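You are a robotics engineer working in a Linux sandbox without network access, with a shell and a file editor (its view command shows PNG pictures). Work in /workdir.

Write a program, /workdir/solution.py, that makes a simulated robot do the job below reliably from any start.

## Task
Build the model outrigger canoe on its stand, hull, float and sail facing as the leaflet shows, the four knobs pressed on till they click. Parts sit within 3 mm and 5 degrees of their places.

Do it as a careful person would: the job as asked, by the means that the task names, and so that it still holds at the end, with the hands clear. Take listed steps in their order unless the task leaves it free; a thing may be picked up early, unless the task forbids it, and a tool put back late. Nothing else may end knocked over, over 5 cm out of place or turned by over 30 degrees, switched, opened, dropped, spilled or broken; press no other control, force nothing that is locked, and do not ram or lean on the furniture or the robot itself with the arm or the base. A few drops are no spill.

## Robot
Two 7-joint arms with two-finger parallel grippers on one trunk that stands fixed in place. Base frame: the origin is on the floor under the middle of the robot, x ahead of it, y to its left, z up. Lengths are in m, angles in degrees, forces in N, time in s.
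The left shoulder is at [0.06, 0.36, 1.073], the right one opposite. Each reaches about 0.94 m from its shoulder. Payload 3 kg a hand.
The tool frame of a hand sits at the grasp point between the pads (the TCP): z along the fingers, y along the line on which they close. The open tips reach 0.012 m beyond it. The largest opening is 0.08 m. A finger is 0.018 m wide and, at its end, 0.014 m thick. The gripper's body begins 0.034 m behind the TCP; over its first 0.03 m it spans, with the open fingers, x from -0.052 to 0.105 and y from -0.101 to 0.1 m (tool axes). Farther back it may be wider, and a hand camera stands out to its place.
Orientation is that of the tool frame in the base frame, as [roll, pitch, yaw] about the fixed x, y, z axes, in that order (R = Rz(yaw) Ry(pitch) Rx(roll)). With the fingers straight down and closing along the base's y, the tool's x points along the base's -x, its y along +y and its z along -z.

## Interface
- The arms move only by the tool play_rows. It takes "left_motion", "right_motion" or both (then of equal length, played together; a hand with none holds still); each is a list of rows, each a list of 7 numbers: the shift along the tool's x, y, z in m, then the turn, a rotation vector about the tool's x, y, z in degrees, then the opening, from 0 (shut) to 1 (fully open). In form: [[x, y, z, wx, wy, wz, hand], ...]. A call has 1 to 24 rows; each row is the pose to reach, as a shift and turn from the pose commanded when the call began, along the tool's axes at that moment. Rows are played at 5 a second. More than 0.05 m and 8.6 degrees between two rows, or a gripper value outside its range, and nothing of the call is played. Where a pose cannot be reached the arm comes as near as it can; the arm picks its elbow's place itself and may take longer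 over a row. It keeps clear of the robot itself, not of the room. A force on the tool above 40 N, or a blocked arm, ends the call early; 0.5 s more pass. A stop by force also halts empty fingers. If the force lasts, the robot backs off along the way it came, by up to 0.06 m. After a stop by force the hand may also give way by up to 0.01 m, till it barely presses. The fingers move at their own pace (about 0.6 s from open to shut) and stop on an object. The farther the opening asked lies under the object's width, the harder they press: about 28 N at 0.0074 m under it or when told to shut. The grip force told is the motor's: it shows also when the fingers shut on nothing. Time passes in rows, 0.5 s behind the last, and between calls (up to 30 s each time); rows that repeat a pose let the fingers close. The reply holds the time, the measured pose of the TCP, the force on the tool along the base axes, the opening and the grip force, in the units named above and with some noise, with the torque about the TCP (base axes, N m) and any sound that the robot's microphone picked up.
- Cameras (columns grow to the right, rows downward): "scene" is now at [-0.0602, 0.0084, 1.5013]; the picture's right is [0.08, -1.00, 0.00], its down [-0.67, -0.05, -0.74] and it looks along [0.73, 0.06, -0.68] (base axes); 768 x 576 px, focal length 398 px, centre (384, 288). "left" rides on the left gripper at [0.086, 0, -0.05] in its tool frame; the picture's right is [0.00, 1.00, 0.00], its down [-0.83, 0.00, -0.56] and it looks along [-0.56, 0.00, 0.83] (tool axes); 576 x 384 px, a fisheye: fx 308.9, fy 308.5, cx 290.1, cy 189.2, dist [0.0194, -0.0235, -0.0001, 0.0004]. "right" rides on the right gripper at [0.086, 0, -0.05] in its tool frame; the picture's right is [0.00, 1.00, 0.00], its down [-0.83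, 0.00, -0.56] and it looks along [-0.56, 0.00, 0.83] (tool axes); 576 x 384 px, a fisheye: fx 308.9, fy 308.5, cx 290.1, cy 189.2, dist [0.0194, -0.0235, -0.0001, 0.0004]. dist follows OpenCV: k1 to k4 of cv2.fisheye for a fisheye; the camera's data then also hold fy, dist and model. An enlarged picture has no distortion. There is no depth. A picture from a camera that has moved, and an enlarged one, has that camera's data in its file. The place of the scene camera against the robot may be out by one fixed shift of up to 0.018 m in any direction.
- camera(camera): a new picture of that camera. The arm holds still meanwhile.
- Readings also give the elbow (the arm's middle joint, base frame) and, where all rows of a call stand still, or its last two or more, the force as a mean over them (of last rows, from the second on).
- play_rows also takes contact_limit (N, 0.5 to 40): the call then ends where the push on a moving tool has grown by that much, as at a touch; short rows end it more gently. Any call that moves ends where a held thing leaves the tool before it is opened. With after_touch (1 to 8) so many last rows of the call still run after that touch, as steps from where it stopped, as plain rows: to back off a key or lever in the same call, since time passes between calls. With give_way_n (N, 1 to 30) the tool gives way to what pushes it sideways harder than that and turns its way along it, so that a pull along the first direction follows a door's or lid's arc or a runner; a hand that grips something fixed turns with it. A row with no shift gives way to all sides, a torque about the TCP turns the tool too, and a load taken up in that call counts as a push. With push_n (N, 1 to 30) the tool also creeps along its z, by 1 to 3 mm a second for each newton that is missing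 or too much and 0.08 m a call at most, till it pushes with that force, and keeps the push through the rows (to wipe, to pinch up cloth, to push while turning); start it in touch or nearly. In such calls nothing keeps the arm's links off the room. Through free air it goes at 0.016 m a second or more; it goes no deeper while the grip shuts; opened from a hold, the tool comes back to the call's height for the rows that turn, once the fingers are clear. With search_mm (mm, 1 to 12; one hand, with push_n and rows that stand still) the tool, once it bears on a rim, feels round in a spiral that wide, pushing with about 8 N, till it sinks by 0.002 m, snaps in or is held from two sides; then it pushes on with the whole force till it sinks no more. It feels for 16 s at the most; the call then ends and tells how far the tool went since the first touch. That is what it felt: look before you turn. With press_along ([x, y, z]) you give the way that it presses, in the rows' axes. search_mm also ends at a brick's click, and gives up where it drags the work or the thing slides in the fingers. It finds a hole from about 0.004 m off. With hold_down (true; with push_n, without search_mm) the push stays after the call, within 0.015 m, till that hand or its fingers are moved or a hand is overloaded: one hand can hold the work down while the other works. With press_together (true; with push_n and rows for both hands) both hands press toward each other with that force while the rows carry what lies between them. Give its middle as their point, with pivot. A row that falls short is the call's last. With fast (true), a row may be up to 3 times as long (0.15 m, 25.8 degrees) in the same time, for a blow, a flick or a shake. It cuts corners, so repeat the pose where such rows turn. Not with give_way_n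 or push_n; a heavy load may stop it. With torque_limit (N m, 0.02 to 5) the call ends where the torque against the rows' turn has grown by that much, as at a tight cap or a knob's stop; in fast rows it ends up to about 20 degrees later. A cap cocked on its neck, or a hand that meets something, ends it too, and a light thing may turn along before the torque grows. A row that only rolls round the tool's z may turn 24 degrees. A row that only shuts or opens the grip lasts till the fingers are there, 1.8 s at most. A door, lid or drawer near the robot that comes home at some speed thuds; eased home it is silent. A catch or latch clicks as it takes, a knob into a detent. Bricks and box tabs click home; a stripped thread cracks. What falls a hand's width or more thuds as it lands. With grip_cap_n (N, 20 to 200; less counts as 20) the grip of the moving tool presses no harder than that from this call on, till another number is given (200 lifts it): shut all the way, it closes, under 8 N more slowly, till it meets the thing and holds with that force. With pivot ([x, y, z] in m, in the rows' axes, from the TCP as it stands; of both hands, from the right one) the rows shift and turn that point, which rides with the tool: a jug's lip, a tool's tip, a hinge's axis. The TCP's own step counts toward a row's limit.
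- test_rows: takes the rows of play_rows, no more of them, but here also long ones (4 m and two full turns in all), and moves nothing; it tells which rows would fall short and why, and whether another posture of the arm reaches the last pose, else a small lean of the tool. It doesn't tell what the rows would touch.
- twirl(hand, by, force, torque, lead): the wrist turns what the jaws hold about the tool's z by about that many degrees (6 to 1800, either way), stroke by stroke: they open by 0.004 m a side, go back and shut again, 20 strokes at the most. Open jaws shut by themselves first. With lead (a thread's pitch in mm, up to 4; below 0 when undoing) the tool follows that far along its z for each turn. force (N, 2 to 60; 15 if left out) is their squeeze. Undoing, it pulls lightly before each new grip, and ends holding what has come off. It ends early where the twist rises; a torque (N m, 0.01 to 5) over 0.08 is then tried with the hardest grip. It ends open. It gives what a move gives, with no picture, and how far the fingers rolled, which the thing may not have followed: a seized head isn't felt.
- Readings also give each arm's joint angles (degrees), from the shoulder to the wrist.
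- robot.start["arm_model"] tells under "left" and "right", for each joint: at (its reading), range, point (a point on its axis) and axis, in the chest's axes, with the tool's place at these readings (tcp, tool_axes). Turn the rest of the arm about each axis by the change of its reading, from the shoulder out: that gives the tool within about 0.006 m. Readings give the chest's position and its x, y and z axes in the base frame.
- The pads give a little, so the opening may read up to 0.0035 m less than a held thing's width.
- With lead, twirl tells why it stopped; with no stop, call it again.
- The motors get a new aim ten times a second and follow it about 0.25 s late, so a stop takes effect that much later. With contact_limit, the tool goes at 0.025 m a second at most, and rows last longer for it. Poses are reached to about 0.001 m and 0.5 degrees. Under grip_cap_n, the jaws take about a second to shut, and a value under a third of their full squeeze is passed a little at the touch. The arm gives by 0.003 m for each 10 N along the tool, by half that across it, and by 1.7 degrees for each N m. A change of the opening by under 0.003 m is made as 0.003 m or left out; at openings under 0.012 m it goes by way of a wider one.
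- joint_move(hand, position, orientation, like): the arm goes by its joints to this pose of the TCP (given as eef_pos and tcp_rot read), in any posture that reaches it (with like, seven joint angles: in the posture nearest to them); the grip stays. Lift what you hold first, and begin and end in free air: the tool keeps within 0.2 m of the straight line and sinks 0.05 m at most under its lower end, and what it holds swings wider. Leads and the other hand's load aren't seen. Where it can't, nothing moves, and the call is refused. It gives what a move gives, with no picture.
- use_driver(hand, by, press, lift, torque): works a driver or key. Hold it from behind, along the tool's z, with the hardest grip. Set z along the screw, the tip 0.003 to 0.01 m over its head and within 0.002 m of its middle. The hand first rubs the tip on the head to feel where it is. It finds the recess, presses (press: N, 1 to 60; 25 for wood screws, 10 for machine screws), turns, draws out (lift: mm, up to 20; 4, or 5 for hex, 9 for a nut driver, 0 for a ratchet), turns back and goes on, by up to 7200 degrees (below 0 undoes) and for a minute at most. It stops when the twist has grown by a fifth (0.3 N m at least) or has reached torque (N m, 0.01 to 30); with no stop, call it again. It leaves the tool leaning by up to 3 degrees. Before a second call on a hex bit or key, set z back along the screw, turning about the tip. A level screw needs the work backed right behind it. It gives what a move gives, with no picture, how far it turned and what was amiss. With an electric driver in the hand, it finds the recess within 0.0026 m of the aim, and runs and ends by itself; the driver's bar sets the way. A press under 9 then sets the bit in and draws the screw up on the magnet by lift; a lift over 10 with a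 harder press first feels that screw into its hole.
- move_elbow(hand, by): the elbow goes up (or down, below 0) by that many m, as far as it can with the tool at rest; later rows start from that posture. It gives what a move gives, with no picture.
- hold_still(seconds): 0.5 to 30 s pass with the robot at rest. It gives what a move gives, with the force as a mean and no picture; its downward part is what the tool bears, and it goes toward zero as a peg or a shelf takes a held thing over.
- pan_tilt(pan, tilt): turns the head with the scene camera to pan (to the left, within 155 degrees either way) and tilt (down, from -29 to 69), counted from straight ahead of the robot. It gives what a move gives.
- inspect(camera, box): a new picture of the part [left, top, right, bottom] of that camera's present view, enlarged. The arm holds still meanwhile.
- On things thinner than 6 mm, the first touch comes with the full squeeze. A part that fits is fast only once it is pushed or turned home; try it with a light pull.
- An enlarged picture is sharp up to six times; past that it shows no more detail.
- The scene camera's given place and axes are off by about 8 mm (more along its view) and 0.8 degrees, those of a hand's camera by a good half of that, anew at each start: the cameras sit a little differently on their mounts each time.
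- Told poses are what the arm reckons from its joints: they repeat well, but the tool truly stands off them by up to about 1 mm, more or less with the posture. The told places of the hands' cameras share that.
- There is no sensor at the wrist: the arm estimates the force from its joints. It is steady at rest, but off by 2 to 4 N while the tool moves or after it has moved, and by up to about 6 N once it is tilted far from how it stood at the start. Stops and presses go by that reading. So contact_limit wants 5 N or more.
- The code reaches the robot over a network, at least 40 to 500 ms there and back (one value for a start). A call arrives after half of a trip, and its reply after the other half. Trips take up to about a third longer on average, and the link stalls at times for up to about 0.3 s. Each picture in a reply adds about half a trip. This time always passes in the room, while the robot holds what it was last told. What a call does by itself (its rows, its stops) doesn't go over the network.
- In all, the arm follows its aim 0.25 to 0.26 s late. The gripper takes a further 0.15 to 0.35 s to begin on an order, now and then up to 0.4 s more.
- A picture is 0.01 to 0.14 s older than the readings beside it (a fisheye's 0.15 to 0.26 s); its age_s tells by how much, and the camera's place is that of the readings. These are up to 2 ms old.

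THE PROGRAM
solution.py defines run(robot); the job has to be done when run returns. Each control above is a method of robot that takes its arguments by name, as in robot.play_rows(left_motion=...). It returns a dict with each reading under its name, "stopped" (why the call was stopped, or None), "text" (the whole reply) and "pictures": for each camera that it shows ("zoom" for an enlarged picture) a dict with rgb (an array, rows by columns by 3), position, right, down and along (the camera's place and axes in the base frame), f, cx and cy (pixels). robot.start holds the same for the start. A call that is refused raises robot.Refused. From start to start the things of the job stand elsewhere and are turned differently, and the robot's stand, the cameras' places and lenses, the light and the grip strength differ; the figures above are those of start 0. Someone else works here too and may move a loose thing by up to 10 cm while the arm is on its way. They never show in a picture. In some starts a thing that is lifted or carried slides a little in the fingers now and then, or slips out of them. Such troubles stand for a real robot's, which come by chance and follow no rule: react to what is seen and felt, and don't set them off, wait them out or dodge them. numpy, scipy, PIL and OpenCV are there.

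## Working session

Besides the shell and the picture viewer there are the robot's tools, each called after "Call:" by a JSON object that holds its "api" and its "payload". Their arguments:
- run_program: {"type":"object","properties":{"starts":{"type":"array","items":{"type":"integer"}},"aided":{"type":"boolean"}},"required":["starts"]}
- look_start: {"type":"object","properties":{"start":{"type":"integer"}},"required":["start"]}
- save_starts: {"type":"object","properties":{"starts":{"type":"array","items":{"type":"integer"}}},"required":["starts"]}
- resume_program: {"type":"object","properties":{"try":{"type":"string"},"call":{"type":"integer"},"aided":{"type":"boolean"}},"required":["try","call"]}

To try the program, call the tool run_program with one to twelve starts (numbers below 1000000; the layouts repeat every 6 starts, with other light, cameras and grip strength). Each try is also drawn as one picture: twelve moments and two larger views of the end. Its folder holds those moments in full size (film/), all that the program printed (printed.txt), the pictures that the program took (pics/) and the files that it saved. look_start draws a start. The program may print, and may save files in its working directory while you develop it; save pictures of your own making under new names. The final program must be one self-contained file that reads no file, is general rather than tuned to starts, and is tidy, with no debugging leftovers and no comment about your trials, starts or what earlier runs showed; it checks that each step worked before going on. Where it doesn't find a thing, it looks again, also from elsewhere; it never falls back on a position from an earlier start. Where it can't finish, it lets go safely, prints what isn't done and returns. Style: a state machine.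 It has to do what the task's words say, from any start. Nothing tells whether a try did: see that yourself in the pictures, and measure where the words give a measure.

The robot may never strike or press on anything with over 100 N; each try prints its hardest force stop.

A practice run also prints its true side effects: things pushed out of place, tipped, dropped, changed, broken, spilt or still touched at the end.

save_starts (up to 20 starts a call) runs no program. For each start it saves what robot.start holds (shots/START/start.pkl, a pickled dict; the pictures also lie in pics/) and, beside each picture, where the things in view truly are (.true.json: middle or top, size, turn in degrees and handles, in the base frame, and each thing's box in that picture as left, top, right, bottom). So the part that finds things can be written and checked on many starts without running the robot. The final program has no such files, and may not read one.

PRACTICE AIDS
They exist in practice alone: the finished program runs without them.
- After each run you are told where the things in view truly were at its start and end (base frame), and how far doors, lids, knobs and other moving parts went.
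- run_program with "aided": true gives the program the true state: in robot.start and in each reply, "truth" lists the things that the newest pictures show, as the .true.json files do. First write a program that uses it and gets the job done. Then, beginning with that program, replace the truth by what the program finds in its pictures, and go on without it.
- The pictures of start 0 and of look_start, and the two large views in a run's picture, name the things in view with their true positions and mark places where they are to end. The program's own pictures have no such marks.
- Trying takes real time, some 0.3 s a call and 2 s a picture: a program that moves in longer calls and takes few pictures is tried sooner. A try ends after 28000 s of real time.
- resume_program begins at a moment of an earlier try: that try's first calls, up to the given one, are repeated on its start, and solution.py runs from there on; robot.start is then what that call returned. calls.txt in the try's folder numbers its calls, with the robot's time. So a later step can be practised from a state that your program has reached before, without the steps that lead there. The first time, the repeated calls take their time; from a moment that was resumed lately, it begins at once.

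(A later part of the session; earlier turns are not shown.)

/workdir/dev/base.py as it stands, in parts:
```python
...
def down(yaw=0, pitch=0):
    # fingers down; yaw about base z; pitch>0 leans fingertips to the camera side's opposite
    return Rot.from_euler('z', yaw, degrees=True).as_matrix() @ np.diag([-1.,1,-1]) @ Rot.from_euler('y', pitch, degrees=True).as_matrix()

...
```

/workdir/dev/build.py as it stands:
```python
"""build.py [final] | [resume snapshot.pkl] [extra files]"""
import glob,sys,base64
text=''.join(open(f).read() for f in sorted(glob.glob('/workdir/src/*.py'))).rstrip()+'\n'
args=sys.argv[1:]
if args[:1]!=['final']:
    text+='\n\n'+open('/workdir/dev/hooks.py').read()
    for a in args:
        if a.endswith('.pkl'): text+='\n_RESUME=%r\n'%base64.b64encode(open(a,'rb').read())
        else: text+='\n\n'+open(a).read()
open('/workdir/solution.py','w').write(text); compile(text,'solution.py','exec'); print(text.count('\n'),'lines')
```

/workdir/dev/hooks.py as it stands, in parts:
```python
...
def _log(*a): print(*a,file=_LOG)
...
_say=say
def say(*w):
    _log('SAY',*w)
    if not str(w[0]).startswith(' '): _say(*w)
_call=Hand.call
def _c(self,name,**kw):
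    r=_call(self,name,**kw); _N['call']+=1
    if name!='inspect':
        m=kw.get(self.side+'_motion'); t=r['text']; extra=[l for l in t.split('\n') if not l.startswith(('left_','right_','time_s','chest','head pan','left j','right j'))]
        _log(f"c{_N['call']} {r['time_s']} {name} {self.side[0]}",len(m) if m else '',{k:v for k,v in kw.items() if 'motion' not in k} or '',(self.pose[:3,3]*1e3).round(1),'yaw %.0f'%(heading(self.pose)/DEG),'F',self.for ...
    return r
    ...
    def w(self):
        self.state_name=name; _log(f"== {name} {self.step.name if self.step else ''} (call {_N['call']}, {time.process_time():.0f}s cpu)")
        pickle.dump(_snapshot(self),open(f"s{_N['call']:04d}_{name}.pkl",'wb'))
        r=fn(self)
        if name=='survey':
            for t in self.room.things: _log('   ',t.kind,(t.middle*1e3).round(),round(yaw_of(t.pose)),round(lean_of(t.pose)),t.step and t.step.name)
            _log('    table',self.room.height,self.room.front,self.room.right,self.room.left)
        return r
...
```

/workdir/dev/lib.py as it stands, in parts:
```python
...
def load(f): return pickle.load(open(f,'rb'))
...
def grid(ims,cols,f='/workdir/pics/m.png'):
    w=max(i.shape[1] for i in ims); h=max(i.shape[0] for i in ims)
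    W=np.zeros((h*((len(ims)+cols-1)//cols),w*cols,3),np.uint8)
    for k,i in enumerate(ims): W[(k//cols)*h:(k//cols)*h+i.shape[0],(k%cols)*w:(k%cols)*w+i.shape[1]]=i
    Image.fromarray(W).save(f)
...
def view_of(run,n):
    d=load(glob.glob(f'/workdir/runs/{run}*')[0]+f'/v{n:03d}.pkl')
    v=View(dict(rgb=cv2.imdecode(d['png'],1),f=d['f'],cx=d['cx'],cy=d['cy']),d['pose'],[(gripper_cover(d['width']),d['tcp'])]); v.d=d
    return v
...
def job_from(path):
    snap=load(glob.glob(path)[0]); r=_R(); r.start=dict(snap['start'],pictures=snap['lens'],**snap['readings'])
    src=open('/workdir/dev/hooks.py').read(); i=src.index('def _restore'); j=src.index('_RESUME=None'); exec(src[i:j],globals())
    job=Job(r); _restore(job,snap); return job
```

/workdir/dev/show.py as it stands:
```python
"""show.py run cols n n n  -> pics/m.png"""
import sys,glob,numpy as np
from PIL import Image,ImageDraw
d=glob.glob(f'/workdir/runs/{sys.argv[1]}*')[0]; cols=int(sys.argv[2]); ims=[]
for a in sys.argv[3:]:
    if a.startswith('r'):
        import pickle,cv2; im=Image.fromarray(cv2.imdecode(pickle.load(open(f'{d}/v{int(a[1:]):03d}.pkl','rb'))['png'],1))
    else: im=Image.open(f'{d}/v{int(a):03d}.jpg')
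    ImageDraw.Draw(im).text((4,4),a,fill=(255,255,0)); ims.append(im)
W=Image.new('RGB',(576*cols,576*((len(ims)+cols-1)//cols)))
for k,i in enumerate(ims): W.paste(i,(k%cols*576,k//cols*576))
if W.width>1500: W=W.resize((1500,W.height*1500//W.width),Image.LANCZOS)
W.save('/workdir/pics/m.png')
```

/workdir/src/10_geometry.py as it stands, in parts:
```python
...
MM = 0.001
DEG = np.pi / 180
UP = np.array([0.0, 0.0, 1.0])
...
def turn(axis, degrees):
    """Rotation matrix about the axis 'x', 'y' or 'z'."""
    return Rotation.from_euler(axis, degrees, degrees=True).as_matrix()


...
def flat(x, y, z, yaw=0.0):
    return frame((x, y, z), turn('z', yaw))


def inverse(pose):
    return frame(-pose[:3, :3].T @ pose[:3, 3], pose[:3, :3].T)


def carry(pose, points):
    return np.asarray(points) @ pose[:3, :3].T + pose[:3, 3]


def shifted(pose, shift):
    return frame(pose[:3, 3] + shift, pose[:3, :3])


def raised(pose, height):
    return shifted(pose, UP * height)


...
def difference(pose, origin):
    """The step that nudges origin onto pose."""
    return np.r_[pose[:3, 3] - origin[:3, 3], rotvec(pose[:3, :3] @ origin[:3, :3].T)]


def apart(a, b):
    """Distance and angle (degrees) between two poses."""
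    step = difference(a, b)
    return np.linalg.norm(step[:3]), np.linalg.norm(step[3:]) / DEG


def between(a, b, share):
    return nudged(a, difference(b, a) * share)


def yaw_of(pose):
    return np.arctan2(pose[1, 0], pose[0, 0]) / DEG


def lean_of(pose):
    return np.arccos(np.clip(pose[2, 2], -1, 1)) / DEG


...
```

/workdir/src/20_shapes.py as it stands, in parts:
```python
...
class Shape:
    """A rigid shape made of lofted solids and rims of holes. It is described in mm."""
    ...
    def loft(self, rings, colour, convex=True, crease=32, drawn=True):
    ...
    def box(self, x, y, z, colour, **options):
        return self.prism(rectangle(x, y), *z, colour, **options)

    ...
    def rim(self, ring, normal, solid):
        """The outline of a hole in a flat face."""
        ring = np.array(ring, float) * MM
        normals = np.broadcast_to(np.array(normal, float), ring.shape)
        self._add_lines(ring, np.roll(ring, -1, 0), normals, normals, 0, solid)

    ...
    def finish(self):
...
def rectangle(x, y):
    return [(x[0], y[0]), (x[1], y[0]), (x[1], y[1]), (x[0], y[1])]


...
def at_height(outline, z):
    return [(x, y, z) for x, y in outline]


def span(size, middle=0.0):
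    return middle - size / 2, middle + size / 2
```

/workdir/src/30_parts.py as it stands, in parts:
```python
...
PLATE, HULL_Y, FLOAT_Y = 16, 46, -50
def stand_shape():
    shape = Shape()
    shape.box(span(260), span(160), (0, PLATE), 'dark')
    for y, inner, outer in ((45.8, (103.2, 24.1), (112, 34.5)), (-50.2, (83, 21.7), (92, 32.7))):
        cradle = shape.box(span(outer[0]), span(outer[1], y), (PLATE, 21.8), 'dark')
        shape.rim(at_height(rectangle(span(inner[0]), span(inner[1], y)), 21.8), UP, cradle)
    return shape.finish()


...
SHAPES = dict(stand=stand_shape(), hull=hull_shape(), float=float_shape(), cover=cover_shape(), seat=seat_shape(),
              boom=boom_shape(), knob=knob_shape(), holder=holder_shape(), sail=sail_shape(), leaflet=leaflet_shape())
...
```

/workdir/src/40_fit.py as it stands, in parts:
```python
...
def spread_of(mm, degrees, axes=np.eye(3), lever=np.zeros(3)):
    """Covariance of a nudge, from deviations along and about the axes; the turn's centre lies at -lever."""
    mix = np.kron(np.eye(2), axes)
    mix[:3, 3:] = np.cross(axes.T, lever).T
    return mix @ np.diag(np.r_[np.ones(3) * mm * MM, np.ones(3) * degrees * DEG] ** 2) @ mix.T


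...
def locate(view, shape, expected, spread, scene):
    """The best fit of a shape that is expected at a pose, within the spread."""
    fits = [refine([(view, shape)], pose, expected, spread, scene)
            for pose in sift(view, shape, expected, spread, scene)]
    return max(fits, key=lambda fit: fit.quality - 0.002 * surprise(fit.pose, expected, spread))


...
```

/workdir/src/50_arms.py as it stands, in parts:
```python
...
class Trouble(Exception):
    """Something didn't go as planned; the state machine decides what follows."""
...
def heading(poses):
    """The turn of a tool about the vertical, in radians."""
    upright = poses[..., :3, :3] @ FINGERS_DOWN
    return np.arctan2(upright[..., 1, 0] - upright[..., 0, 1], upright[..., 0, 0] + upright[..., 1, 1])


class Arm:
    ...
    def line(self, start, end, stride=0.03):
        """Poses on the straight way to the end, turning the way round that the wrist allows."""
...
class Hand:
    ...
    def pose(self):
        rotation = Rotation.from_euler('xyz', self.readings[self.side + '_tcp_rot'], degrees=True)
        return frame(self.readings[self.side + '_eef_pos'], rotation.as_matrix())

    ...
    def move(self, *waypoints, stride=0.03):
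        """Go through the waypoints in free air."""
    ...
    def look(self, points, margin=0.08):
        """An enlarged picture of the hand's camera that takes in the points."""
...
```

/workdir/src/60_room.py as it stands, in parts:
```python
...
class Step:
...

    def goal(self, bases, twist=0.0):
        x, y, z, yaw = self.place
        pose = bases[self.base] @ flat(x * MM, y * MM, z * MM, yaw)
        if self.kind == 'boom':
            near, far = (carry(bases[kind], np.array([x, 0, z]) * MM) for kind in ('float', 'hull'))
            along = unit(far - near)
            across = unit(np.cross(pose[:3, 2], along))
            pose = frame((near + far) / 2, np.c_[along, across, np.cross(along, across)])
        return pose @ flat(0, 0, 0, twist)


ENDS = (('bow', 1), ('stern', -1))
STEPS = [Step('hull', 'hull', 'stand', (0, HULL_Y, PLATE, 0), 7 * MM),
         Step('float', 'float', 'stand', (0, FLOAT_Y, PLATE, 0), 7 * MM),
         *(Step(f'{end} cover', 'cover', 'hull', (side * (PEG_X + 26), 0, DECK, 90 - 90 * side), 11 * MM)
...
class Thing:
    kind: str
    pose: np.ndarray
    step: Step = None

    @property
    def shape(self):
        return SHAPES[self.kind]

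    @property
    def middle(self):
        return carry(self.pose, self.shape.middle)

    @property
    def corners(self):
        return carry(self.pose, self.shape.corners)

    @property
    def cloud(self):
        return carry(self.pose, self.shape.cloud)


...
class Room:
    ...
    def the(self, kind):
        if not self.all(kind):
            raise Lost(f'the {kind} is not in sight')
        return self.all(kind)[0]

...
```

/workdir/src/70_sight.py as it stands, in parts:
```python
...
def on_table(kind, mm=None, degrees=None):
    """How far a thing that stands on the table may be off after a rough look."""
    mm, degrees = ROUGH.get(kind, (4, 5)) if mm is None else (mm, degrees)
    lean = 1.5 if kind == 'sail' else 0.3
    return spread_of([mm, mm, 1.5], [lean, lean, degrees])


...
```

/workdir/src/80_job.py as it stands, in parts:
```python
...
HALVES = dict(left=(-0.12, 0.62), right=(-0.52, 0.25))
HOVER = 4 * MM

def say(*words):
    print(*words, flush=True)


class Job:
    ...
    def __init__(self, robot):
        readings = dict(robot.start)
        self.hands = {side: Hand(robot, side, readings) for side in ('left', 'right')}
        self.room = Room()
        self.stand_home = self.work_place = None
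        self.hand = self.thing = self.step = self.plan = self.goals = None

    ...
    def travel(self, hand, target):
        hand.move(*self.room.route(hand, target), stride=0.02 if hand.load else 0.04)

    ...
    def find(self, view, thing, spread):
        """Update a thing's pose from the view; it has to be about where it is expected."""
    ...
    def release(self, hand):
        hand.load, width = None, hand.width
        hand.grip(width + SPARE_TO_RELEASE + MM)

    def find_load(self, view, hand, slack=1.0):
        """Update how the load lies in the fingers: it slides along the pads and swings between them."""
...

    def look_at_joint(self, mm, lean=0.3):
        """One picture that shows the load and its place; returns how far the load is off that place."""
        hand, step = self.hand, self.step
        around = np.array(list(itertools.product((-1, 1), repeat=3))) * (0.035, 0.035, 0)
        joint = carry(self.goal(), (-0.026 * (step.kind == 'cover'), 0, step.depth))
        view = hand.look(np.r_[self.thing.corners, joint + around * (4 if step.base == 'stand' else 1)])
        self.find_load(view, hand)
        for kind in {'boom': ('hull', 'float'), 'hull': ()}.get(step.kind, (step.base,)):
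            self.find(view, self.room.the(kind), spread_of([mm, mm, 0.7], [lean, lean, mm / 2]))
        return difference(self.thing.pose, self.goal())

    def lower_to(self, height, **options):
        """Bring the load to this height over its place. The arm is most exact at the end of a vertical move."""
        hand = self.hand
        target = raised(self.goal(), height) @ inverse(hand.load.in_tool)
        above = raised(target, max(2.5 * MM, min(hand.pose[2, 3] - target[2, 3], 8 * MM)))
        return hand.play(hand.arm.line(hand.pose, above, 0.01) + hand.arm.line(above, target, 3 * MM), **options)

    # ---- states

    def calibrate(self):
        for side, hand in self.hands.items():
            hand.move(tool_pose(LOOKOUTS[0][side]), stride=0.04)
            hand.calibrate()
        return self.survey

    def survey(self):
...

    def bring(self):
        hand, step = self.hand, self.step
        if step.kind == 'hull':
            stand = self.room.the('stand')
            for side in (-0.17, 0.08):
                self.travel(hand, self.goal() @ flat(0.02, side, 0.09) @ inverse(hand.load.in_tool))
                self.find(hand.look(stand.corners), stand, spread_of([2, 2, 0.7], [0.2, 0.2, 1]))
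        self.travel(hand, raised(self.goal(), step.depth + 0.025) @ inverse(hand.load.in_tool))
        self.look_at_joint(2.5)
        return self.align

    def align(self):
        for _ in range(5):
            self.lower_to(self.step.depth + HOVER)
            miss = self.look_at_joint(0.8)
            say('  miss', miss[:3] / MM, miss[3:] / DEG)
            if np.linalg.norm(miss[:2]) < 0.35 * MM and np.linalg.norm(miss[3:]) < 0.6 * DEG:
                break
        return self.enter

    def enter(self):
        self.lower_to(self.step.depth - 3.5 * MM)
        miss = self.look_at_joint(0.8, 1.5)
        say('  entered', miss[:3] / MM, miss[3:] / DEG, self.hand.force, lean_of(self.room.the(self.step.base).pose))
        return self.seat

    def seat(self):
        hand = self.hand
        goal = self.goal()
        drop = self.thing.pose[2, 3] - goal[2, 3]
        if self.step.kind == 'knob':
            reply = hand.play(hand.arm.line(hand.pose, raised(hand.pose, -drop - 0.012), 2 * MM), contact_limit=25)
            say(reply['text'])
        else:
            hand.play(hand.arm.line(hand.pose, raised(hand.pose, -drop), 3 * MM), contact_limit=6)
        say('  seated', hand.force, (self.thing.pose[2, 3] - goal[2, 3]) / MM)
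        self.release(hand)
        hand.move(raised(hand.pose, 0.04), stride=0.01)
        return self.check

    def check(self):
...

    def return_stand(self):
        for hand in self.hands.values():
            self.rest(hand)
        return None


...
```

```bash
cd /workdir && cat > /tmp/a.py <<'E'
import sys; sys.path.insert(0,'/workdir/dev')
from lib import *
def stand(c,c2,top=21.8):
    shape = Shape()
    shape.loft([at_height(rectangle(span(260-2*i),span(160-2*i)),z) for z,i in ((0,0),(16-c,0),(16,c))], 'dark',crease=50)
    for y, inner, outer in ((45.8, (103.2, 24.1), (112, 34.5)), (-50.2, (83, 21.7), (92, 32.7))):
        cradle = shape.box(span(outer[0]-c2), span(outer[1]-c2, y), (PLATE, top), 'dark')
        shape.rim(at_height(rectangle(span(inner[0]+c2), span(inner[1]+c2, y)), top), UP, cradle)
    return shape.finish()
V=[view_of(*a) for a in (('011',9),('012',9),('012',10),('012',11),('015',1),('015',2),('015',10),('014',8),('014',6))]
for name,sh in (('old',SHAPES['stand']),('1',stand(1,0)),('2',stand(2,0)),('3',stand(3,0))):
    print(name)
    for v in V:
        e=[p for k,p,_ in v.d['fits'] if k=='stand'][0]; e=flat(*e[:2,3],.74,yaw_of(e))
        sc=[(SHAPES[k],p) for k,p,_ in v.d['things'] if k!='stand']
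        f=locate(v,sh,e,spread_of([2,2,1.5],[.3,.3,1]),sc); print('  ',(f.pose[:3,3]*1e3).round(1),round(yaw_of(f.pose),2),(f.pose[:2,2]/DEG).round(2),round(f.quality,2))
v=V[2]; im=v.rgb[250:560,60:576]; v2=V[4]
grid([cv2.resize(im,None,fx=2.5,fy=2.5,interpolation=cv2.INTER_CUBIC)],1)
E
python3 /tmp/a.py
```

```text
old
   [804.7  91.5 739.4] -92.67 [0.13 0.2 ] 0.66
   [804.4  91.6 738.9] -92.71 [0.18 0.19] 0.66
   [804.3  91.3 739.3] -92.68 [0.2 0.2] 0.63
   [626.1  59.6 738.6] -91.98 [0.13 0.11] 0.69
   [626.4  58.5 738.9] -92.02 [ 0.13 -0.05] 0.79
   [624.2  59.7 738.6] -92.29 [-0.62 -0.49] 0.66
   [624.9  59.1 738.8] -92.11 [-0.53 -0.14] 0.71
   [627.   59.9 741.4] -92.03 [-1.43 -0.01] 0.7
   [622.9  57.3 736.8] -91.25 [-0.06  0.17] 0.59
1
   [804.5  91.7 739.8] -92.64 [-0.16  0.24] 0.62
   [804.2  91.6 739.2] -92.67 [-0.11  0.27] 0.63
   [804.   91.4 739.6] -92.65 [-0.08  0.26] 0.62
   [625.9  59.7 739.1] -91.99 [-0.    0.15] 0.65
   [626.1  58.4 739.2] -91.99 [-0.25 -0.15] 0.76
   [624.7  59.3 738.9] -92.41 [-0.15 -0.64] 0.69
   [625.3  58.6 739.3] -92.37 [-0.12 -0.34] 0.75
   [627.2  59.7 741.7] -92.11 [-0.91 -0.03] 0.7
   [624.5  59.  738.4] -92.55 [ 0.01 -0.94] 0.62
2
   [804.4  91.5 739.8] -92.57 [-0.26  0.55] 0.56
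   [804.   91.6 739.4] -92.61 [-0.2   0.49] 0.56
   [803.8  91.4 739.8] -92.6 [-0.31  0.37] 0.58
   [625.8  59.9 739.7] -92.02 [-0.12  0.17] 0.6
   [625.7  58.3 739.6] -91.94 [-0.57 -0.29] 0.66
   [624.7  59.3 738.8] -92.45 [ 0.31 -0.82] 0.67
   [626.9  58.5 741.5] -91.63 [-0.21  0.42] 0.68
   [624.8  58.  738.2] -92.92 [ 0.76 -0.92] 0.69
   [624.6  59.  738.4] -92.28 [ 0.47 -0.83] 0.6
3
   [804.2  91.7 740.1] -92.57 [-0.    0.46] 0.52
   [803.9  91.6 739.5] -92.65 [0.04 0.56] 0.51
   [803.7  91.4 740. ] -92.62 [-0.16  0.48] 0.51
   [625.8  59.4 739.5] -92.09 [-0.2   0.66] 0.54
   [625.1  58.3 740.4] -92.04 [-0.19 -0.47] 0.58
   [624.9  59.3 739. ] -92.36 [ 0.58 -0.97] 0.59
   [627.   59.4 741.6] -91.54 [-0.24  0.08] 0.6
   [627.8  59.5 742.5] -92.06 [ 0.07 -0.38] 0.61
   [624.5  59.  738.2] -92.2 [ 0.91 -0.94] 0.54
```

View /workdir/pics/m.png

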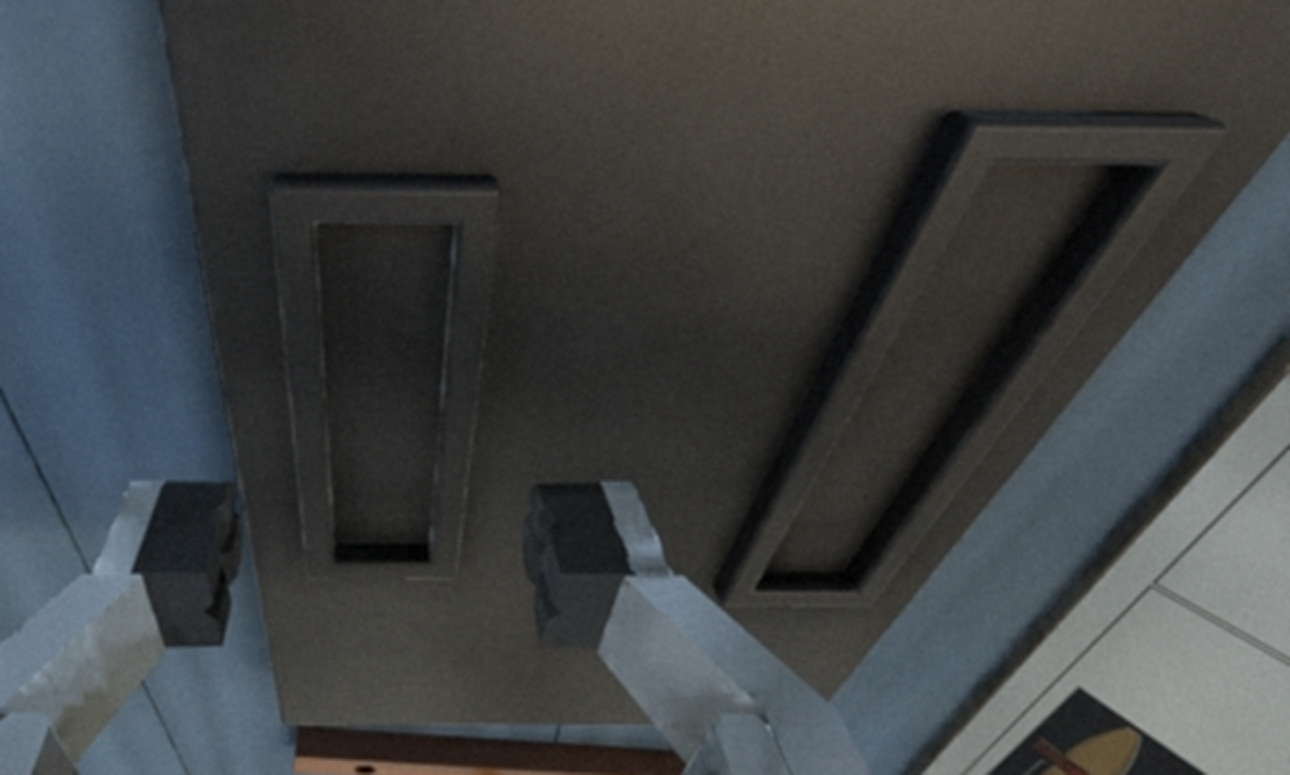

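```bash
cd /workdir && python3 - <<'E'
p='src/30_parts.py'; s=open(p).read()
s=s.replace("""    shape.box(span(260), span(160), (0, PLATE), 'dark')
""","""    shape.loft([at_height(rectangle(span(260 - bevel), span(160 - bevel)), z)
                for z, bevel in ((0, 0), (PLATE - 1.3, 0), (PLATE - 0.3, 2))], 'dark', crease=50)
""")
open(p,'w').write(s)
p='src/80_job.py'; s=open(p).read()
s=s.replace("HOVER = 4 * MM","""HOVER, ENTRY = 2.5 * MM, 3 * MM
TIGHT = ('cover', 'seat', 'sail')
PROBES = [(0, 0), (1, 0), (-1, 0), (0, 0), (0, 1), (0, -1), (2, 0), (-2, 0), (1, 1), (-1, -1), (1, -1), (-1, 1)]""")
s=s.replace("self.hand = self.thing = self.step = self.plan = self.goals = None","self.hand = self.thing = self.step = self.plan = None\n        self.probe = 0")
i=s.index("    def look_at_joint"); j=s.index("    # ---- states")
s=s[:i]+'''    def look_at_joint(self, mm, lean=0.25):
        """Update the poses of the load and of its base from one picture."""
        hand, step = self.hand, self.step
        around = np.array(list(itertools.product((-1, 1), repeat=3))) * (0.035, 0.035, 0)
        joint = carry(self.goal(), step.joint)
        view = hand.look(np.r_[self.thing.corners, joint + around * (4 if step.base == 'stand' else 1)])
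        self.find_load(view, hand)
        for kind in {'boom': ('hull', 'float'), 'hull': ()}.get(step.kind, (step.base,)):
            self.find(view, self.room.the(kind), spread_of([mm, mm, 0.4 + lean], [lean, lean, mm / 2]))

    def miss(self):
        """How far the load's joint is off its place, along the axes of the room."""
        goal = self.goal()
        return carry(self.thing.pose, self.step.joint) - carry(goal, self.step.joint)

    def hop(self, shift):
        """Shift the load by a little hop, for the arm is most exact at the end of a move straight down."""
        target = shifted(self.hand.pose, shift)
        self.hand.play([raised(target, rise * MM) for rise in (4, 6, 6, 4, 2, 0)])

    def sink(self, drop, **options):
        poses = self.hand.arm.line(self.hand.pose, raised(self.hand.pose, -drop), 2 * MM)
        return self.hand.play(poses, **options)

'''+s[j:]
i=s.index("    def bring(self):"); j=s.index("    def return_stand")
s=s[:i]+'''    def bring(self):
        hand, step = self.hand, self.step
        if step.kind == 'hull':
            stand, sightings = self.room.the('stand'), []
            for side in (-0.17, 0.08):
                self.travel(hand, self.goal() @ flat(0.02, side, 0.09) @ inverse(hand.load.in_tool))
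                sightings.append(self.find(hand.look(stand.corners), stand, spread_of([2, 2, 0.5], [0.15, 0.15, 1])))
            stand.pose = between(sightings[0].pose, sightings[1].pose, 0.5)
        self.travel(hand, raised(self.goal(), step.depth + 0.02) @ inverse(hand.load.in_tool))
        self.look_at_joint(2.5)
        self.probe = 0
        return self.align

    def align(self):
        hand, height = self.hand, self.step.depth + HOVER
        for _ in range(3):
            hand.move(raised(self.goal(), height + 3 * MM) @ inverse(hand.load.in_tool), stride=0.006)
            self.look_at_joint(0.8)
            distance, angle = apart(self.thing.pose, raised(self.goal(), height + 3 * MM))
            say('  apart', distance / MM, angle)
            if distance < 2 * MM and angle < 0.7:
                break
        play = (0.4 if self.step.kind in TIGHT else 1) * MM
        aim = turn('z', heading(hand.pose) / DEG) @ np.r_[np.array(PROBES[self.probe]) * play, height]
        for gain in (1, 0.8, 0.6, 0.6, 0.6, 0.6, 0.6, 0.6):
            self.hop((aim - self.miss()) * (gain, gain, 1))
            say('  miss', (self.miss() - aim) / MM)
            if np.linalg.norm((self.miss() - aim)[:2]) < 0.6 * play:
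                break
        return self.enter

    def enter(self):
        self.sink(self.miss()[2] - self.step.depth + ENTRY)
        say('  sunk', self.miss() / MM)
        self.look_at_joint(0.8, 1.5)
        say('  entered', self.miss() / MM, self.hand.force, lean_of(self.room.the(self.step.base).pose))
        if self.miss()[2] < self.step.depth - ENTRY / 2:
            return self.seat
        self.hand.move(raised(self.hand.pose, 0.008), stride=0.004)
        self.probe += 1
        if self.probe == len(PROBES):
            raise Trouble(f'the {self.step.name} does not go in')
        self.look_at_joint(1.5)
        return self.align

    def seat(self):
        hand = self.hand
        if self.step.kind == 'knob':
            say(self.sink(self.miss()[2] + 0.003)['text'])
            for _ in range(3):
                self.look_at_joint(0.8, 1.5)
                say('  pressed', self.miss() / MM, hand.force, lean_of(self.room.the(self.step.base).pose))
                say(self.sink(0.002)['text'][-200:])
        else:
            self.sink(self.miss()[2] - 0.5 * MM)
        self.look_at_joint(0.8, 1.5)
        say('  seated', self.miss() / MM, hand.force, lean_of(self.room.the(self.step.base).pose))
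        self.release(hand)
        hand.move(raised(hand.pose, 0.04), stride=0.01)
        return self.check

    def check(self):
        thing = self.thing
        thing.pose, thing.step = self.goal(), self.step
        view = self.hand.look(thing.corners, 0.3)
        self.find(view, self.room.the(self.step.base), on_table('hull', 1, 0.5))
        thing.pose = self.goal()
        self.find(view, thing, spread_of([1, 1, 2], [1, 1, 1]))
        miss = difference(thing.pose, self.goal())
        say(self.step.name, 'sits', miss[:3] / MM, miss[3:] / DEG)
        return self.choose

'''+s[j:]
open(p,'w').write(s)
p='src/60_room.py'; s=open(p).read()
s=s.replace('''    def goal(self, bases, twist=0.0):''','''    @property
    def joint(self):
        """The point of the part that has to meet its place first."""
        return np.array([-26 * MM * (self.kind == 'cover'), 0, 0])

    def goal(self, bases, twist=0.0):''')
s=s.replace("(0, HULL_Y, PLATE, 0), 7 * MM","(0, HULL_Y, PLATE, 0), 6 * MM").replace("(0, FLOAT_Y, PLATE, 0), 7 * MM","(0, FLOAT_Y, PLATE, 0), 6 * MM")
open(p,'w').write(s)
p='dev/hooks.py'; s=open(p).read()
s=s.replace("r['stopped'] or '',' | '.join(extra))","' | '.join(extra))")
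s=s.replace("    if not str(w[0]).startswith(' '): _say(*w)","    if not str(w[0]).startswith((' ','time')) and '\\n' not in str(w[0]): _say(*w)").replace("_log('SAY',*w)","_log('SAY',*[x for x in w if '\\n' not in str(x)])")
open(p,'w').write(s)
E
python3 dev/build.py runs/012_start0/s0039_bring.pkl
```

```text
1557 lines
```

Call:
{"api": "resume_program", "payload": {"try": "012_start0", "call": 39}}

```text
start 0: the program ran to its end; ended at 187 s after 63 calls; force stops 0; side effects: none; picture: runs/017_start0/film.png
truly, at the start (base frame, m): canoe stand middle [0.804, 0.092, 0.751], turned -93.0 degrees; canoe hull middle [0.643, 0.061, 0.772], turned -81.0 degrees; outrigger float middle [0.865, 0.28, 0.772], turned 0.0 degrees; canoe sail middle [0.852, -0.254, 0.859], turned 155.0 degrees; deck cover middle [0.826, 0.35, 0.763], turned 163.0 degrees; canoe seat middle [0.606, 0.308, 0.749], turned -85.0 degrees; cross boom middle [0.788, -0.093, 0.745], turned -10.0 degrees; deck cover middle [0.842, 0.444, 0.763], turned 35.0 degrees; canoe seat middle [0.707, 0.4, 0.749], turned -92.0 degrees; cross boom middle [0.809, -0.151, 0.745], turned 2.0 degrees; boom knob middle [0.655, -0.194, 0.747], turned 160.0 degrees; boom knob middle [0.641, -0.245, 0.747], turned 145.0 degrees; boom knob middle [0.697, -0.166, 0.747], turned 165.0 degrees; boom knob middle [0.706, -0.224, 0.747], turned 162.0 degrees; mast holder middle [0.796, -0.229, 0.756], turned 155.0 degrees; leaflet middle [1.037, 0.025, 0.873], turned -88.0 degrees
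truly, at the end (base frame, m): canoe stand middle [0.626, 0.059, 0.751], turned -92.0 degrees; canoe hull middle [0.671, 0.057, 0.789], turned -92.0 degrees; outrigger float middle [0.576, 0.06, 0.789], turned -92.0 degrees; canoe sail middle [0.852, -0.254, 0.859], turned 155.0 degrees; deck cover middle [0.805, 0.358, 0.763], turned 160.0 degrees; canoe seat middle [0.606, 0.308, 0.749], turned -85.0 degrees; cross boom middle [0.788, -0.093, 0.745], turned -10.0 degrees; deck cover middle [0.842, 0.444, 0.763], turned 35.0 degrees; canoe seat middle [0.707, 0.4, 0.749], turned -92.0 degrees; cross boom middle [0.809, -0.151, 0.745], turned 2.0 degrees; boom knob middle [0.655, -0.194, 0.747], turned 160.0 degrees; boom knob middle [0.641, -0.245, 0.747], turned 145.0 degrees; boom knob middle [0.697, -0.166, 0.747], turned 165.0 degrees; boom knob middle [0.706, -0.224, 0.747], turned 162.0 degrees; leaflet middle [1.037, 0.025, 0.873], turned -88.0 degrees
hull sits [-0.92 -0.84  0.63] [0.13 0.39 0.07]
float sits [0.78 0.92 2.02] [0.73 0.41 0.32]
trouble: the cover left the left hand
```

```bash
cd /workdir && grep -v "play_rows\|view" runs/017*/log.txt | cut -c1-150 | head -120
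```

```text
== bring hull (call 39, 0s cpu)
   fit stand q 0.73 c 0.51 n 467 d [-0.23 -0.81 -0.67  0.16 -0.16  0.02] sd 0.15 at [625.8  58.8 739.3] -92.0 [-0.2 -0.2]
   fit stand q 0.70 c -0.93 n 385 d [-0.7   0.66 -0.54  0.48 -0.05 -0.16] sd 0.17 at [625.1  59.5 739.5] -92.1 [-0.1 -0.5]
   fit hull q 0.80 c 0.71 n 629 d [ 0.05 -0.14  0.27  0.14 -0.15 -0.07] sd 0.07 at [672.   58.1 781.9] -92.3 [-0.4 -0.5]
== align hull (call 46, 4s cpu)
   fit hull q 0.81 c 0.71 n 630 d [-0.  0. -0. -0. -0.  0.] sd 0.07 at [671.5  57.1 765.7] -91.8 [-0.3 -0.5]
SAY   apart 1.3244070258029097 0.3835200560795173
SAY   miss [ 0.32 -0.35  0.41]
== enter hull (call 49, 4s cpu)
SAY   sunk [ 0.22 -0.01  4.71]
   fit hull q 0.81 c 0.73 n 631 d [ 0.   -0.11 -0.01 -0.14  0.   -0.01] sd 0.07 at [671.6  57.3 760.2] -92.0 [-0.2 -0.2]
SAY   entered [ 0.22 -0.12  4.7 ] [-1.9 -0.7  4. ] 0.33939299298109954
   fit hull q 0.81 c 0.75 n 631 d [-0.02 -0.05  0.02 -0.06  0.02  0.01] sd 0.07 at [671.2  57.  766.9] -92.0 [-0.1 -0.3]
== align hull (call 53, 5s cpu)
   fit hull q 0.81 c 0.73 n 631 d [-0.   -0.   -0.   -0.    0.01 -0.  ] sd 0.07 at [671.3  58.2 767. ] -92.0 [-0.1 -0.3]
SAY   apart 0.7675871664202981 0.07514071863416794
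SAY   miss [ 0.17 -0.64 -0.09]
SAY   miss [0.07 0.36 0.01]
== enter hull (call 57, 6s cpu)
SAY   sunk [0.3  0.86 5.01]
   fit hull q 0.81 c 0.73 n 630 d [-0.02  0.02  0.01  0.03  0.01  0.01] sd 0.07 at [671.7  58.3 760.5] -92.0 [-0.1 -0.4]
SAY   entered [0.28 0.88 5.02] [-0.9 -1.4  2.2] 0.33939299298109954
   fit hull q 0.81 c 0.75 n 631 d [ 0.   -0.01  0.   -0.02  0.   -0.  ] sd 0.07 at [671.7  58.4 766.2] -92.0 [-0.1 -0.3]
== align hull (call 61, 7s cpu)
   fit hull q 0.81 c 0.75 n 631 d [ 0. -0. -0. -0. -0.  0.] sd 0.07 at [671.5  57.7 767.8] -92.0 [-0.2 -0.3]
SAY   apart 0.8579386951251003 0.14345208234365955
SAY   miss [-0.18 -0.2  -0.58]
== enter hull (call 64, 7s cpu)
SAY   sunk [-0.32 -0.9   4.32]
   fit hull q 0.81 c 0.73 n 632 d [ 0.01 -0.04  0.01 -0.05  0.   -0.01] sd 0.07 at [671.1  56.5 759.8] -92.0 [-0.1 -0.2]
SAY   entered [-0.31 -0.94  4.33] [-1.9 -0.7  3.1] 0.33939299298109954
== seat hull (call 66, 8s cpu)
   fit hull q 0.80 c 0.72 n 632 d [-0.18 -0.04  0.1  -0.09  0.25 -0.  ] sd 0.07 at [670.9  56.4 756.1] -92.0 [ 0.1 -0.2]
SAY   seated [-0.49 -1.01  0.63] [1.5 0.2 2.7] 0.33939299298109954
== check hull (call 70, 8s cpu)
   fit stand q 0.76 c -0.37 n 287 d [ 0.12 -0.07 -0.53 -0.01 -0.03  0.01] sd 0.17 at [625.6  59.1 739.5] -92.0 [-0.  0.]
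   fit hull q 0.84 c 0.88 n 490 d [-0.92 -0.84  0.12  0.12  0.36  0.07] sd 0.12 at [670.7  56.6 756.1] -92.0 [ 0.4 -0.1]
SAY hull sits [-0.92 -0.84  0.63] [0.13 0.39 0.07]
== choose hull (call 71, 9s cpu)
== pick float (call 71, 9s cpu)
   fit float q 0.76 c 0.79 n 294 d [-3.67  1.38 -0.04  0.19  0.22  0.14] sd 0.10 at [863.3 280.4 740. ] 0.4 [ 0.2 -0.2]
   fit float q 0.74 c 0.72 n 280 d [ 0.86 -0.56 -0.11 -0.01  0.01 -0.01] sd 0.10 at [864.2 279.8 739.9] 0.4 [0. 0.]
== bring float (call 80, 11s cpu)
   fit float q 0.67 c 0.91 n 279 d [-0.06  0.89 -2.09  1.16  0.04 -0.21] sd 0.22 at [576.   61.6 779.3] -92.1 [ 0.1 -1.3]
   fit float q 0.67 c 0.91 n 281 d [-0.07  0.81 -1.98  1.06  0.05 -0.22] sd 0.22 at [576.   61.5 779.4] -92.1 [ 0.1 -1.2]
   fit stand q 0.74 c 0.51 n 208 d [ 0.41  0.27 -0.04 -0.16  0.09 -0.02] sd 0.11 at [626.   59.3 740. ] -92.0 [0.1 0.2]
== align float (call 83, 13s cpu)
   fit float q 0.66 c 0.68 n 282 d [ 0.01  0.09 -0.05  0.06  0.01  0.02] sd 0.22 at [576.1  61.9 767.3] -92.5 [-0.   0.1]
   fit float q 0.66 c 0.68 n 283 d [ 0.02  0.02  0.02 -0.02  0.02  0.03] sd 0.22 at [576.1  61.8 767.3] -92.5 [0.  0.2]
   fit stand q 0.75 c 0.48 n 263 d [ 0.21  0.03 -0.5  -0.13  0.17  0.07] sd 0.08 at [626.2  59.4 739.5] -92.0 [0.2 0.1]
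SAY   apart 0.7535298874646364 0.5282977411551897
SAY   miss [ 0.15 -0.2   0.79]
== enter float (call 86, 13s cpu)
SAY   sunk [ 0.28 -0.16  3.96]
   fit float q 0.64 c 0.57 n 285 d [ 0.02  0.19 -0.18  0.24 -0.02  0.03] sd 0.22 at [576.6  61.2 759.4] -92.5 [-0.  -0.2]
   fit float q 0.64 c 0.57 n 284 d [ 0.02  0.19 -0.2   0.25 -0.02  0.03] sd 0.22 at [576.6  61.2 759.4] -92.5 [-0.  -0.2]
   fit stand q 0.74 c 0.35 n 196 d [ 0.92  2.25  2.67 -0.   -1.56  0.01] sd 0.15 at [627.1  61.6 742.7] -92.0 [-1.6  0. ]
SAY   entered [-0.16 -2.17  2.1 ] [-0.6  1.1  3.9] 1.5554220540865766
== seat float (call 88, 14s cpu)
   fit float q 0.65 c 0.57 n 286 d [ 0.03 -0.09  0.12 -0.2  -0.06  0.04] sd 0.21 at [576.2  61.6 758.1] -92.3 [-0.1  0.4]
   fit float q 0.65 c 0.57 n 286 d [ 0.03 -0.09  0.14 -0.21 -0.07  0.03] sd 0.22 at [576.2  61.6 758.1] -92.3 [-0.1  0.4]
   fit stand q 0.69 c 0.40 n 203 d [ 0.52  0.76  3.38  0.93  0.04 -0.35] sd 0.13 at [627.7  62.4 743.4] -92.3 [ 0.  -0.9]
SAY   seated [-1.57 -2.56 -1.3 ] [-1.7  3.5  4.1] 0.9265319713252267
== check float (call 92, 15s cpu)
   fit stand q 0.60 c 0.86 n 263 d [-1.91 -3.14 -0.68 -0.56 -0.39  0.07] sd 0.12 at [625.8  59.2 739.3] -92.3 [-0.4  0.6]
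   fit float q 0.80 c 0.75 n 244 d [0.78 0.92 0.98 0.17 0.02 0.32] sd 0.13 at [576.5  62.3 757. ] -91.9 [ 0.  -0.2]
SAY float sits [0.78 0.92 2.02] [0.73 0.41 0.32]
== choose float (call 93, 15s cpu)
== pick bow cover (call 93, 15s cpu)
   fit cover q 0.85 c 0.94 n 314 d [-0.2   0.25 -0.85 -0.02  0.02 -2.65] sd 0.12 at [826.  349.6 739.1] 163.2 [0. 0.]
   fit cover q 0.82 c 0.94 n 332 d [-0.15  0.15 -0.33 -0.07  0.1   0.08] sd 0.11 at [825.9 349.8 739.7] 163.2 [0.1 0.1]
== bring bow cover (call 101, 17s cpu)
SAY trouble: the cover left the left hand
```

```bash
cd /workdir && grep "^c[0-9]" runs/017*/log.txt | sed -n '9,32p;44,64p' | cut -c1-190; python3 dev/show.py 017 3 15 17 18 19 21 22
```

```text
c48 view 4 right f=243
c49 98.4 play_rows r 6  [671.7  57.4 802.3] yaw 88 F [ 0.4  1.4 -2.6] w 48.1 j3 19 j7 -44 ey -0.23 
c50 99.8 play_rows r 3  [671.6  57.8 798.1] yaw 88 F [-1.9 -0.7  4. ] w 48.1 j3 18 j7 -44 ey -0.23 
c51 view 5 right f=243
c52 102.1 play_rows r 3  [671.2  57.4 804.8] yaw 88 F [ 0.4 -0.2 -3.7] w 48.1 j3 19 j7 -44 ey -0.23 
c53 view 6 right f=243
c54 104.1 play_rows r 1  [671.3  58.6 804.9] yaw 88 F [ 1.  -0.8 -3.7] w 48.1 j3 19 j7 -44 ey -0.23 
c55 view 7 right f=243
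c56 107.0 play_rows r 6  [671.6  58.2 801.8] yaw 88 F [ 1.4  0.1 -3.3] w 48.1 j3 19 j7 -44 ey -0.23 
c57 109.0 play_rows r 6  [671.5  59.2 801.9] yaw 88 F [ 1.2  0.5 -2.5] w 48.1 j3 18 j7 -44 ey -0.23 
c58 110.5 play_rows r 3  [671.7  58.7 798.4] yaw 88 F [-0.9 -1.4  2.2] w 48.1 j3 18 j7 -44 ey -0.23 
c59 view 8 right f=243
c60 112.8 play_rows r 3  [671.7  58.8 804.1] yaw 88 F [ 0.3  1.2 -4.9] w 48.1 j3 19 j7 -44 ey -0.23 
c61 view 9 right f=243
c62 114.7 play_rows r 1  [671.4  58.1 805.7] yaw 88 F [ 1.4  1.  -2.8] w 48.1 j3 19 j7 -44 ey -0.23 
c63 view 10 right f=243
c64 117.7 play_rows r 6  [671.2  56.7 801.3] yaw 88 F [ 0.3 -0.2 -2.8] w 48.1 j3 18 j7 -44 ey -0.23 
c65 119.1 play_rows r 3  [671.1  57.  797.7] yaw 88 F [-1.9 -0.7  3.1] w 48.1 j3 18 j7 -44 ey -0.23 
c66 view 11 right f=243
c67 121.2 play_rows r 2  [671.1  56.9 793.9] yaw 88 F [1.5 0.2 2.7] w 48.1 j3 18 j7 -44 ey -0.23 
c68 view 12 right f=243
c69 124.2 play_rows r 2  [670.9  56.8 794. ] yaw 88 F [0.4 0.7 0.9] w 55.9 j3 18 j7 -44 ey -0.23 
c70 126.0 play_rows r 5  [670.9  57.4 832.8] yaw 88 F [ 0.7  0.6 -1.5] w 55.9 j3 19 j7 -45 ey -0.23 
c71 view 13 right f=224
c83 view 16 left f=243
c84 156.8 play_rows l 3  [576.7  76.3 792.8] yaw -92 F [0.4 0.1 1. ] w 22.6 j3 16 j7 -53 ey 0.29 
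c85 view 17 left f=243
c86 160.0 play_rows l 6  [577.1  75.4 790.4] yaw -92 F [1.8 0.8 0.3] w 22.6 j3 16 j7 -53 ey 0.29 
c87 161.6 play_rows l 4  [577.2  75.4 785.1] yaw -92 F [-0.6  1.1  3.9] w 22.6 j3 15 j7 -53 ey 0.28 
c88 view 18 left f=243
c89 163.9 play_rows l 1  [576.7  76.1 783.6] yaw -92 F [-1.7  3.5  4.1] w 22.6 j3 16 j7 -53 ey 0.29 
c90 view 19 left f=243
c91 167.1 play_rows l 2  [576.7  76.3 783.3] yaw -92 F [0.4 1.  1.2] w 30.7 j3 16 j7 -53 ey 0.29 
c92 168.9 play_rows l 5  [577.   75.3 822.1] yaw -92 F [ 0.4 -1.  -0.1] w 30.7 j3 18 j7 -54 ey 0.29 
c93 view 20 left f=222
c94 175.7 play_rows l 20  [787.2 358.6 820.8] yaw 166 F [-0.7  0.1  0.3] w 19.5 j3 27 j7 -180 ey 0.43 
c95 view 21 left f=479
c96 177.7 play_rows l 1  [787.7 361.  798.4] yaw 163 F [-0.5  0.2  0.5] w 19.5 j3 26 j7 -183 ey 0.43 
c97 view 22 left f=444
c98 179.7 play_rows l 2  [788.  362.1 785.1] yaw 163 F [0.7 0.9 1.3] w 19.5 j3 26 j7 -183 ey 0.43 
c99 180.9 play_rows l 2  [787.6 361.4 774. ] yaw 163 F [ 1.2  0.2 -0.1] w 19.5 j3 26 j7 -182 ey 0.43 
c100 182.6 play_rows l 2  [787.6 361.3 773.9] yaw 163 F [ 1.2  0.3 -0.1] w 8.1 j3 26 j7 -182 ey 0.43 
c101 184.0 play_rows l 3  [787.  361.8 793.1] yaw 163 F [ 0.5 -0.1 -0.1] w 8.1 j3 26 j7 -183 ey 0.43 
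c102 186.5 play_rows l 20  [787.2 360.6 854.2] yaw 163 F [ 0.6 -0.7 -0.4] w 0.0 j3 28 j7 -183 ey 0.43 stopped in row 4 (left hand): the held thing left the tool; the commanded pose is now th
```

View /workdir/pics/m.png

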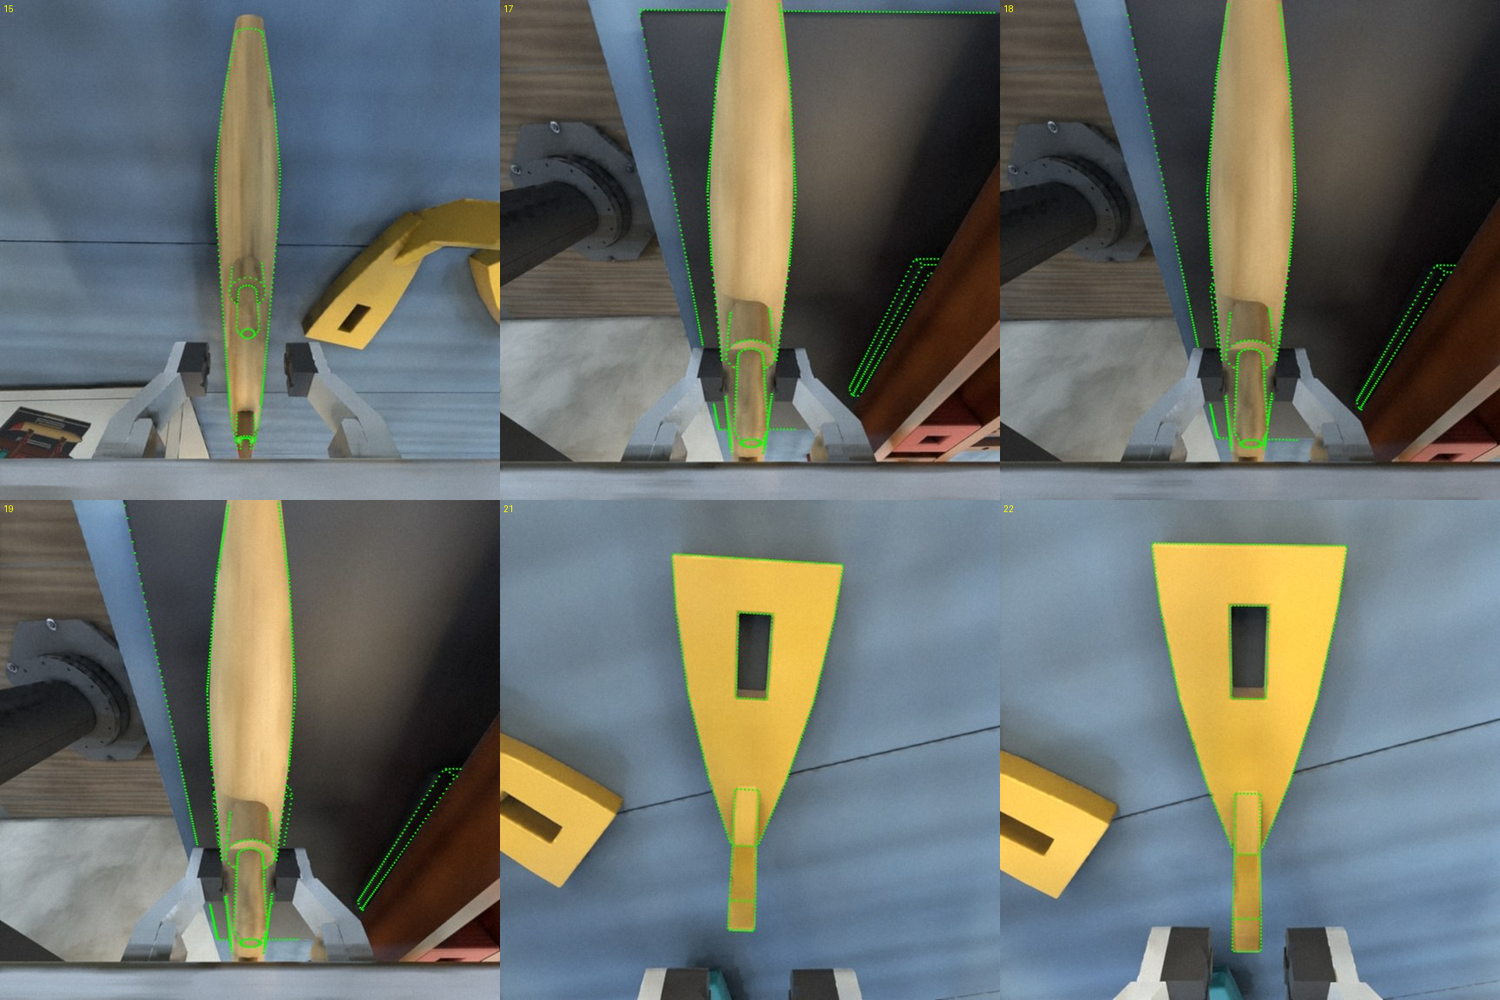

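```bash
cd /workdir && grep "^c102" runs/017*/log.txt | cut -c100-; ls runs/017_start0/film runs/017_start0/pics | head -30; tail -4 runs/017_start0/calls.txt
```

```text
43 stopped in row 4 (left hand): the held thing left the tool; the commanded pose is now the measured one
runs/017_start0/film:
00_72s.png
01_77s.png
02_89s.png
03_95s.png
04_102s.png
05_115s.png
06_121s.png
07_141s.png
08_151s.png
09_160s.png
10_178s.png
11_187s.png

runs/017_start0/pics:
056_zoom.json
056_zoom.png
059_zoom.json
059_zoom.png
061_zoom.json
061_zoom.png
064_zoom.json
064_zoom.png
067_zoom.json
067_zoom.png
070_zoom.json
070_zoom.png
072_zoom.json
072_zoom.png
077_zoom.json
99 180.9 s play_rows
100 182.6 s play_rows
101 184.0 s play_rows
102 186.5 s play_rows
```

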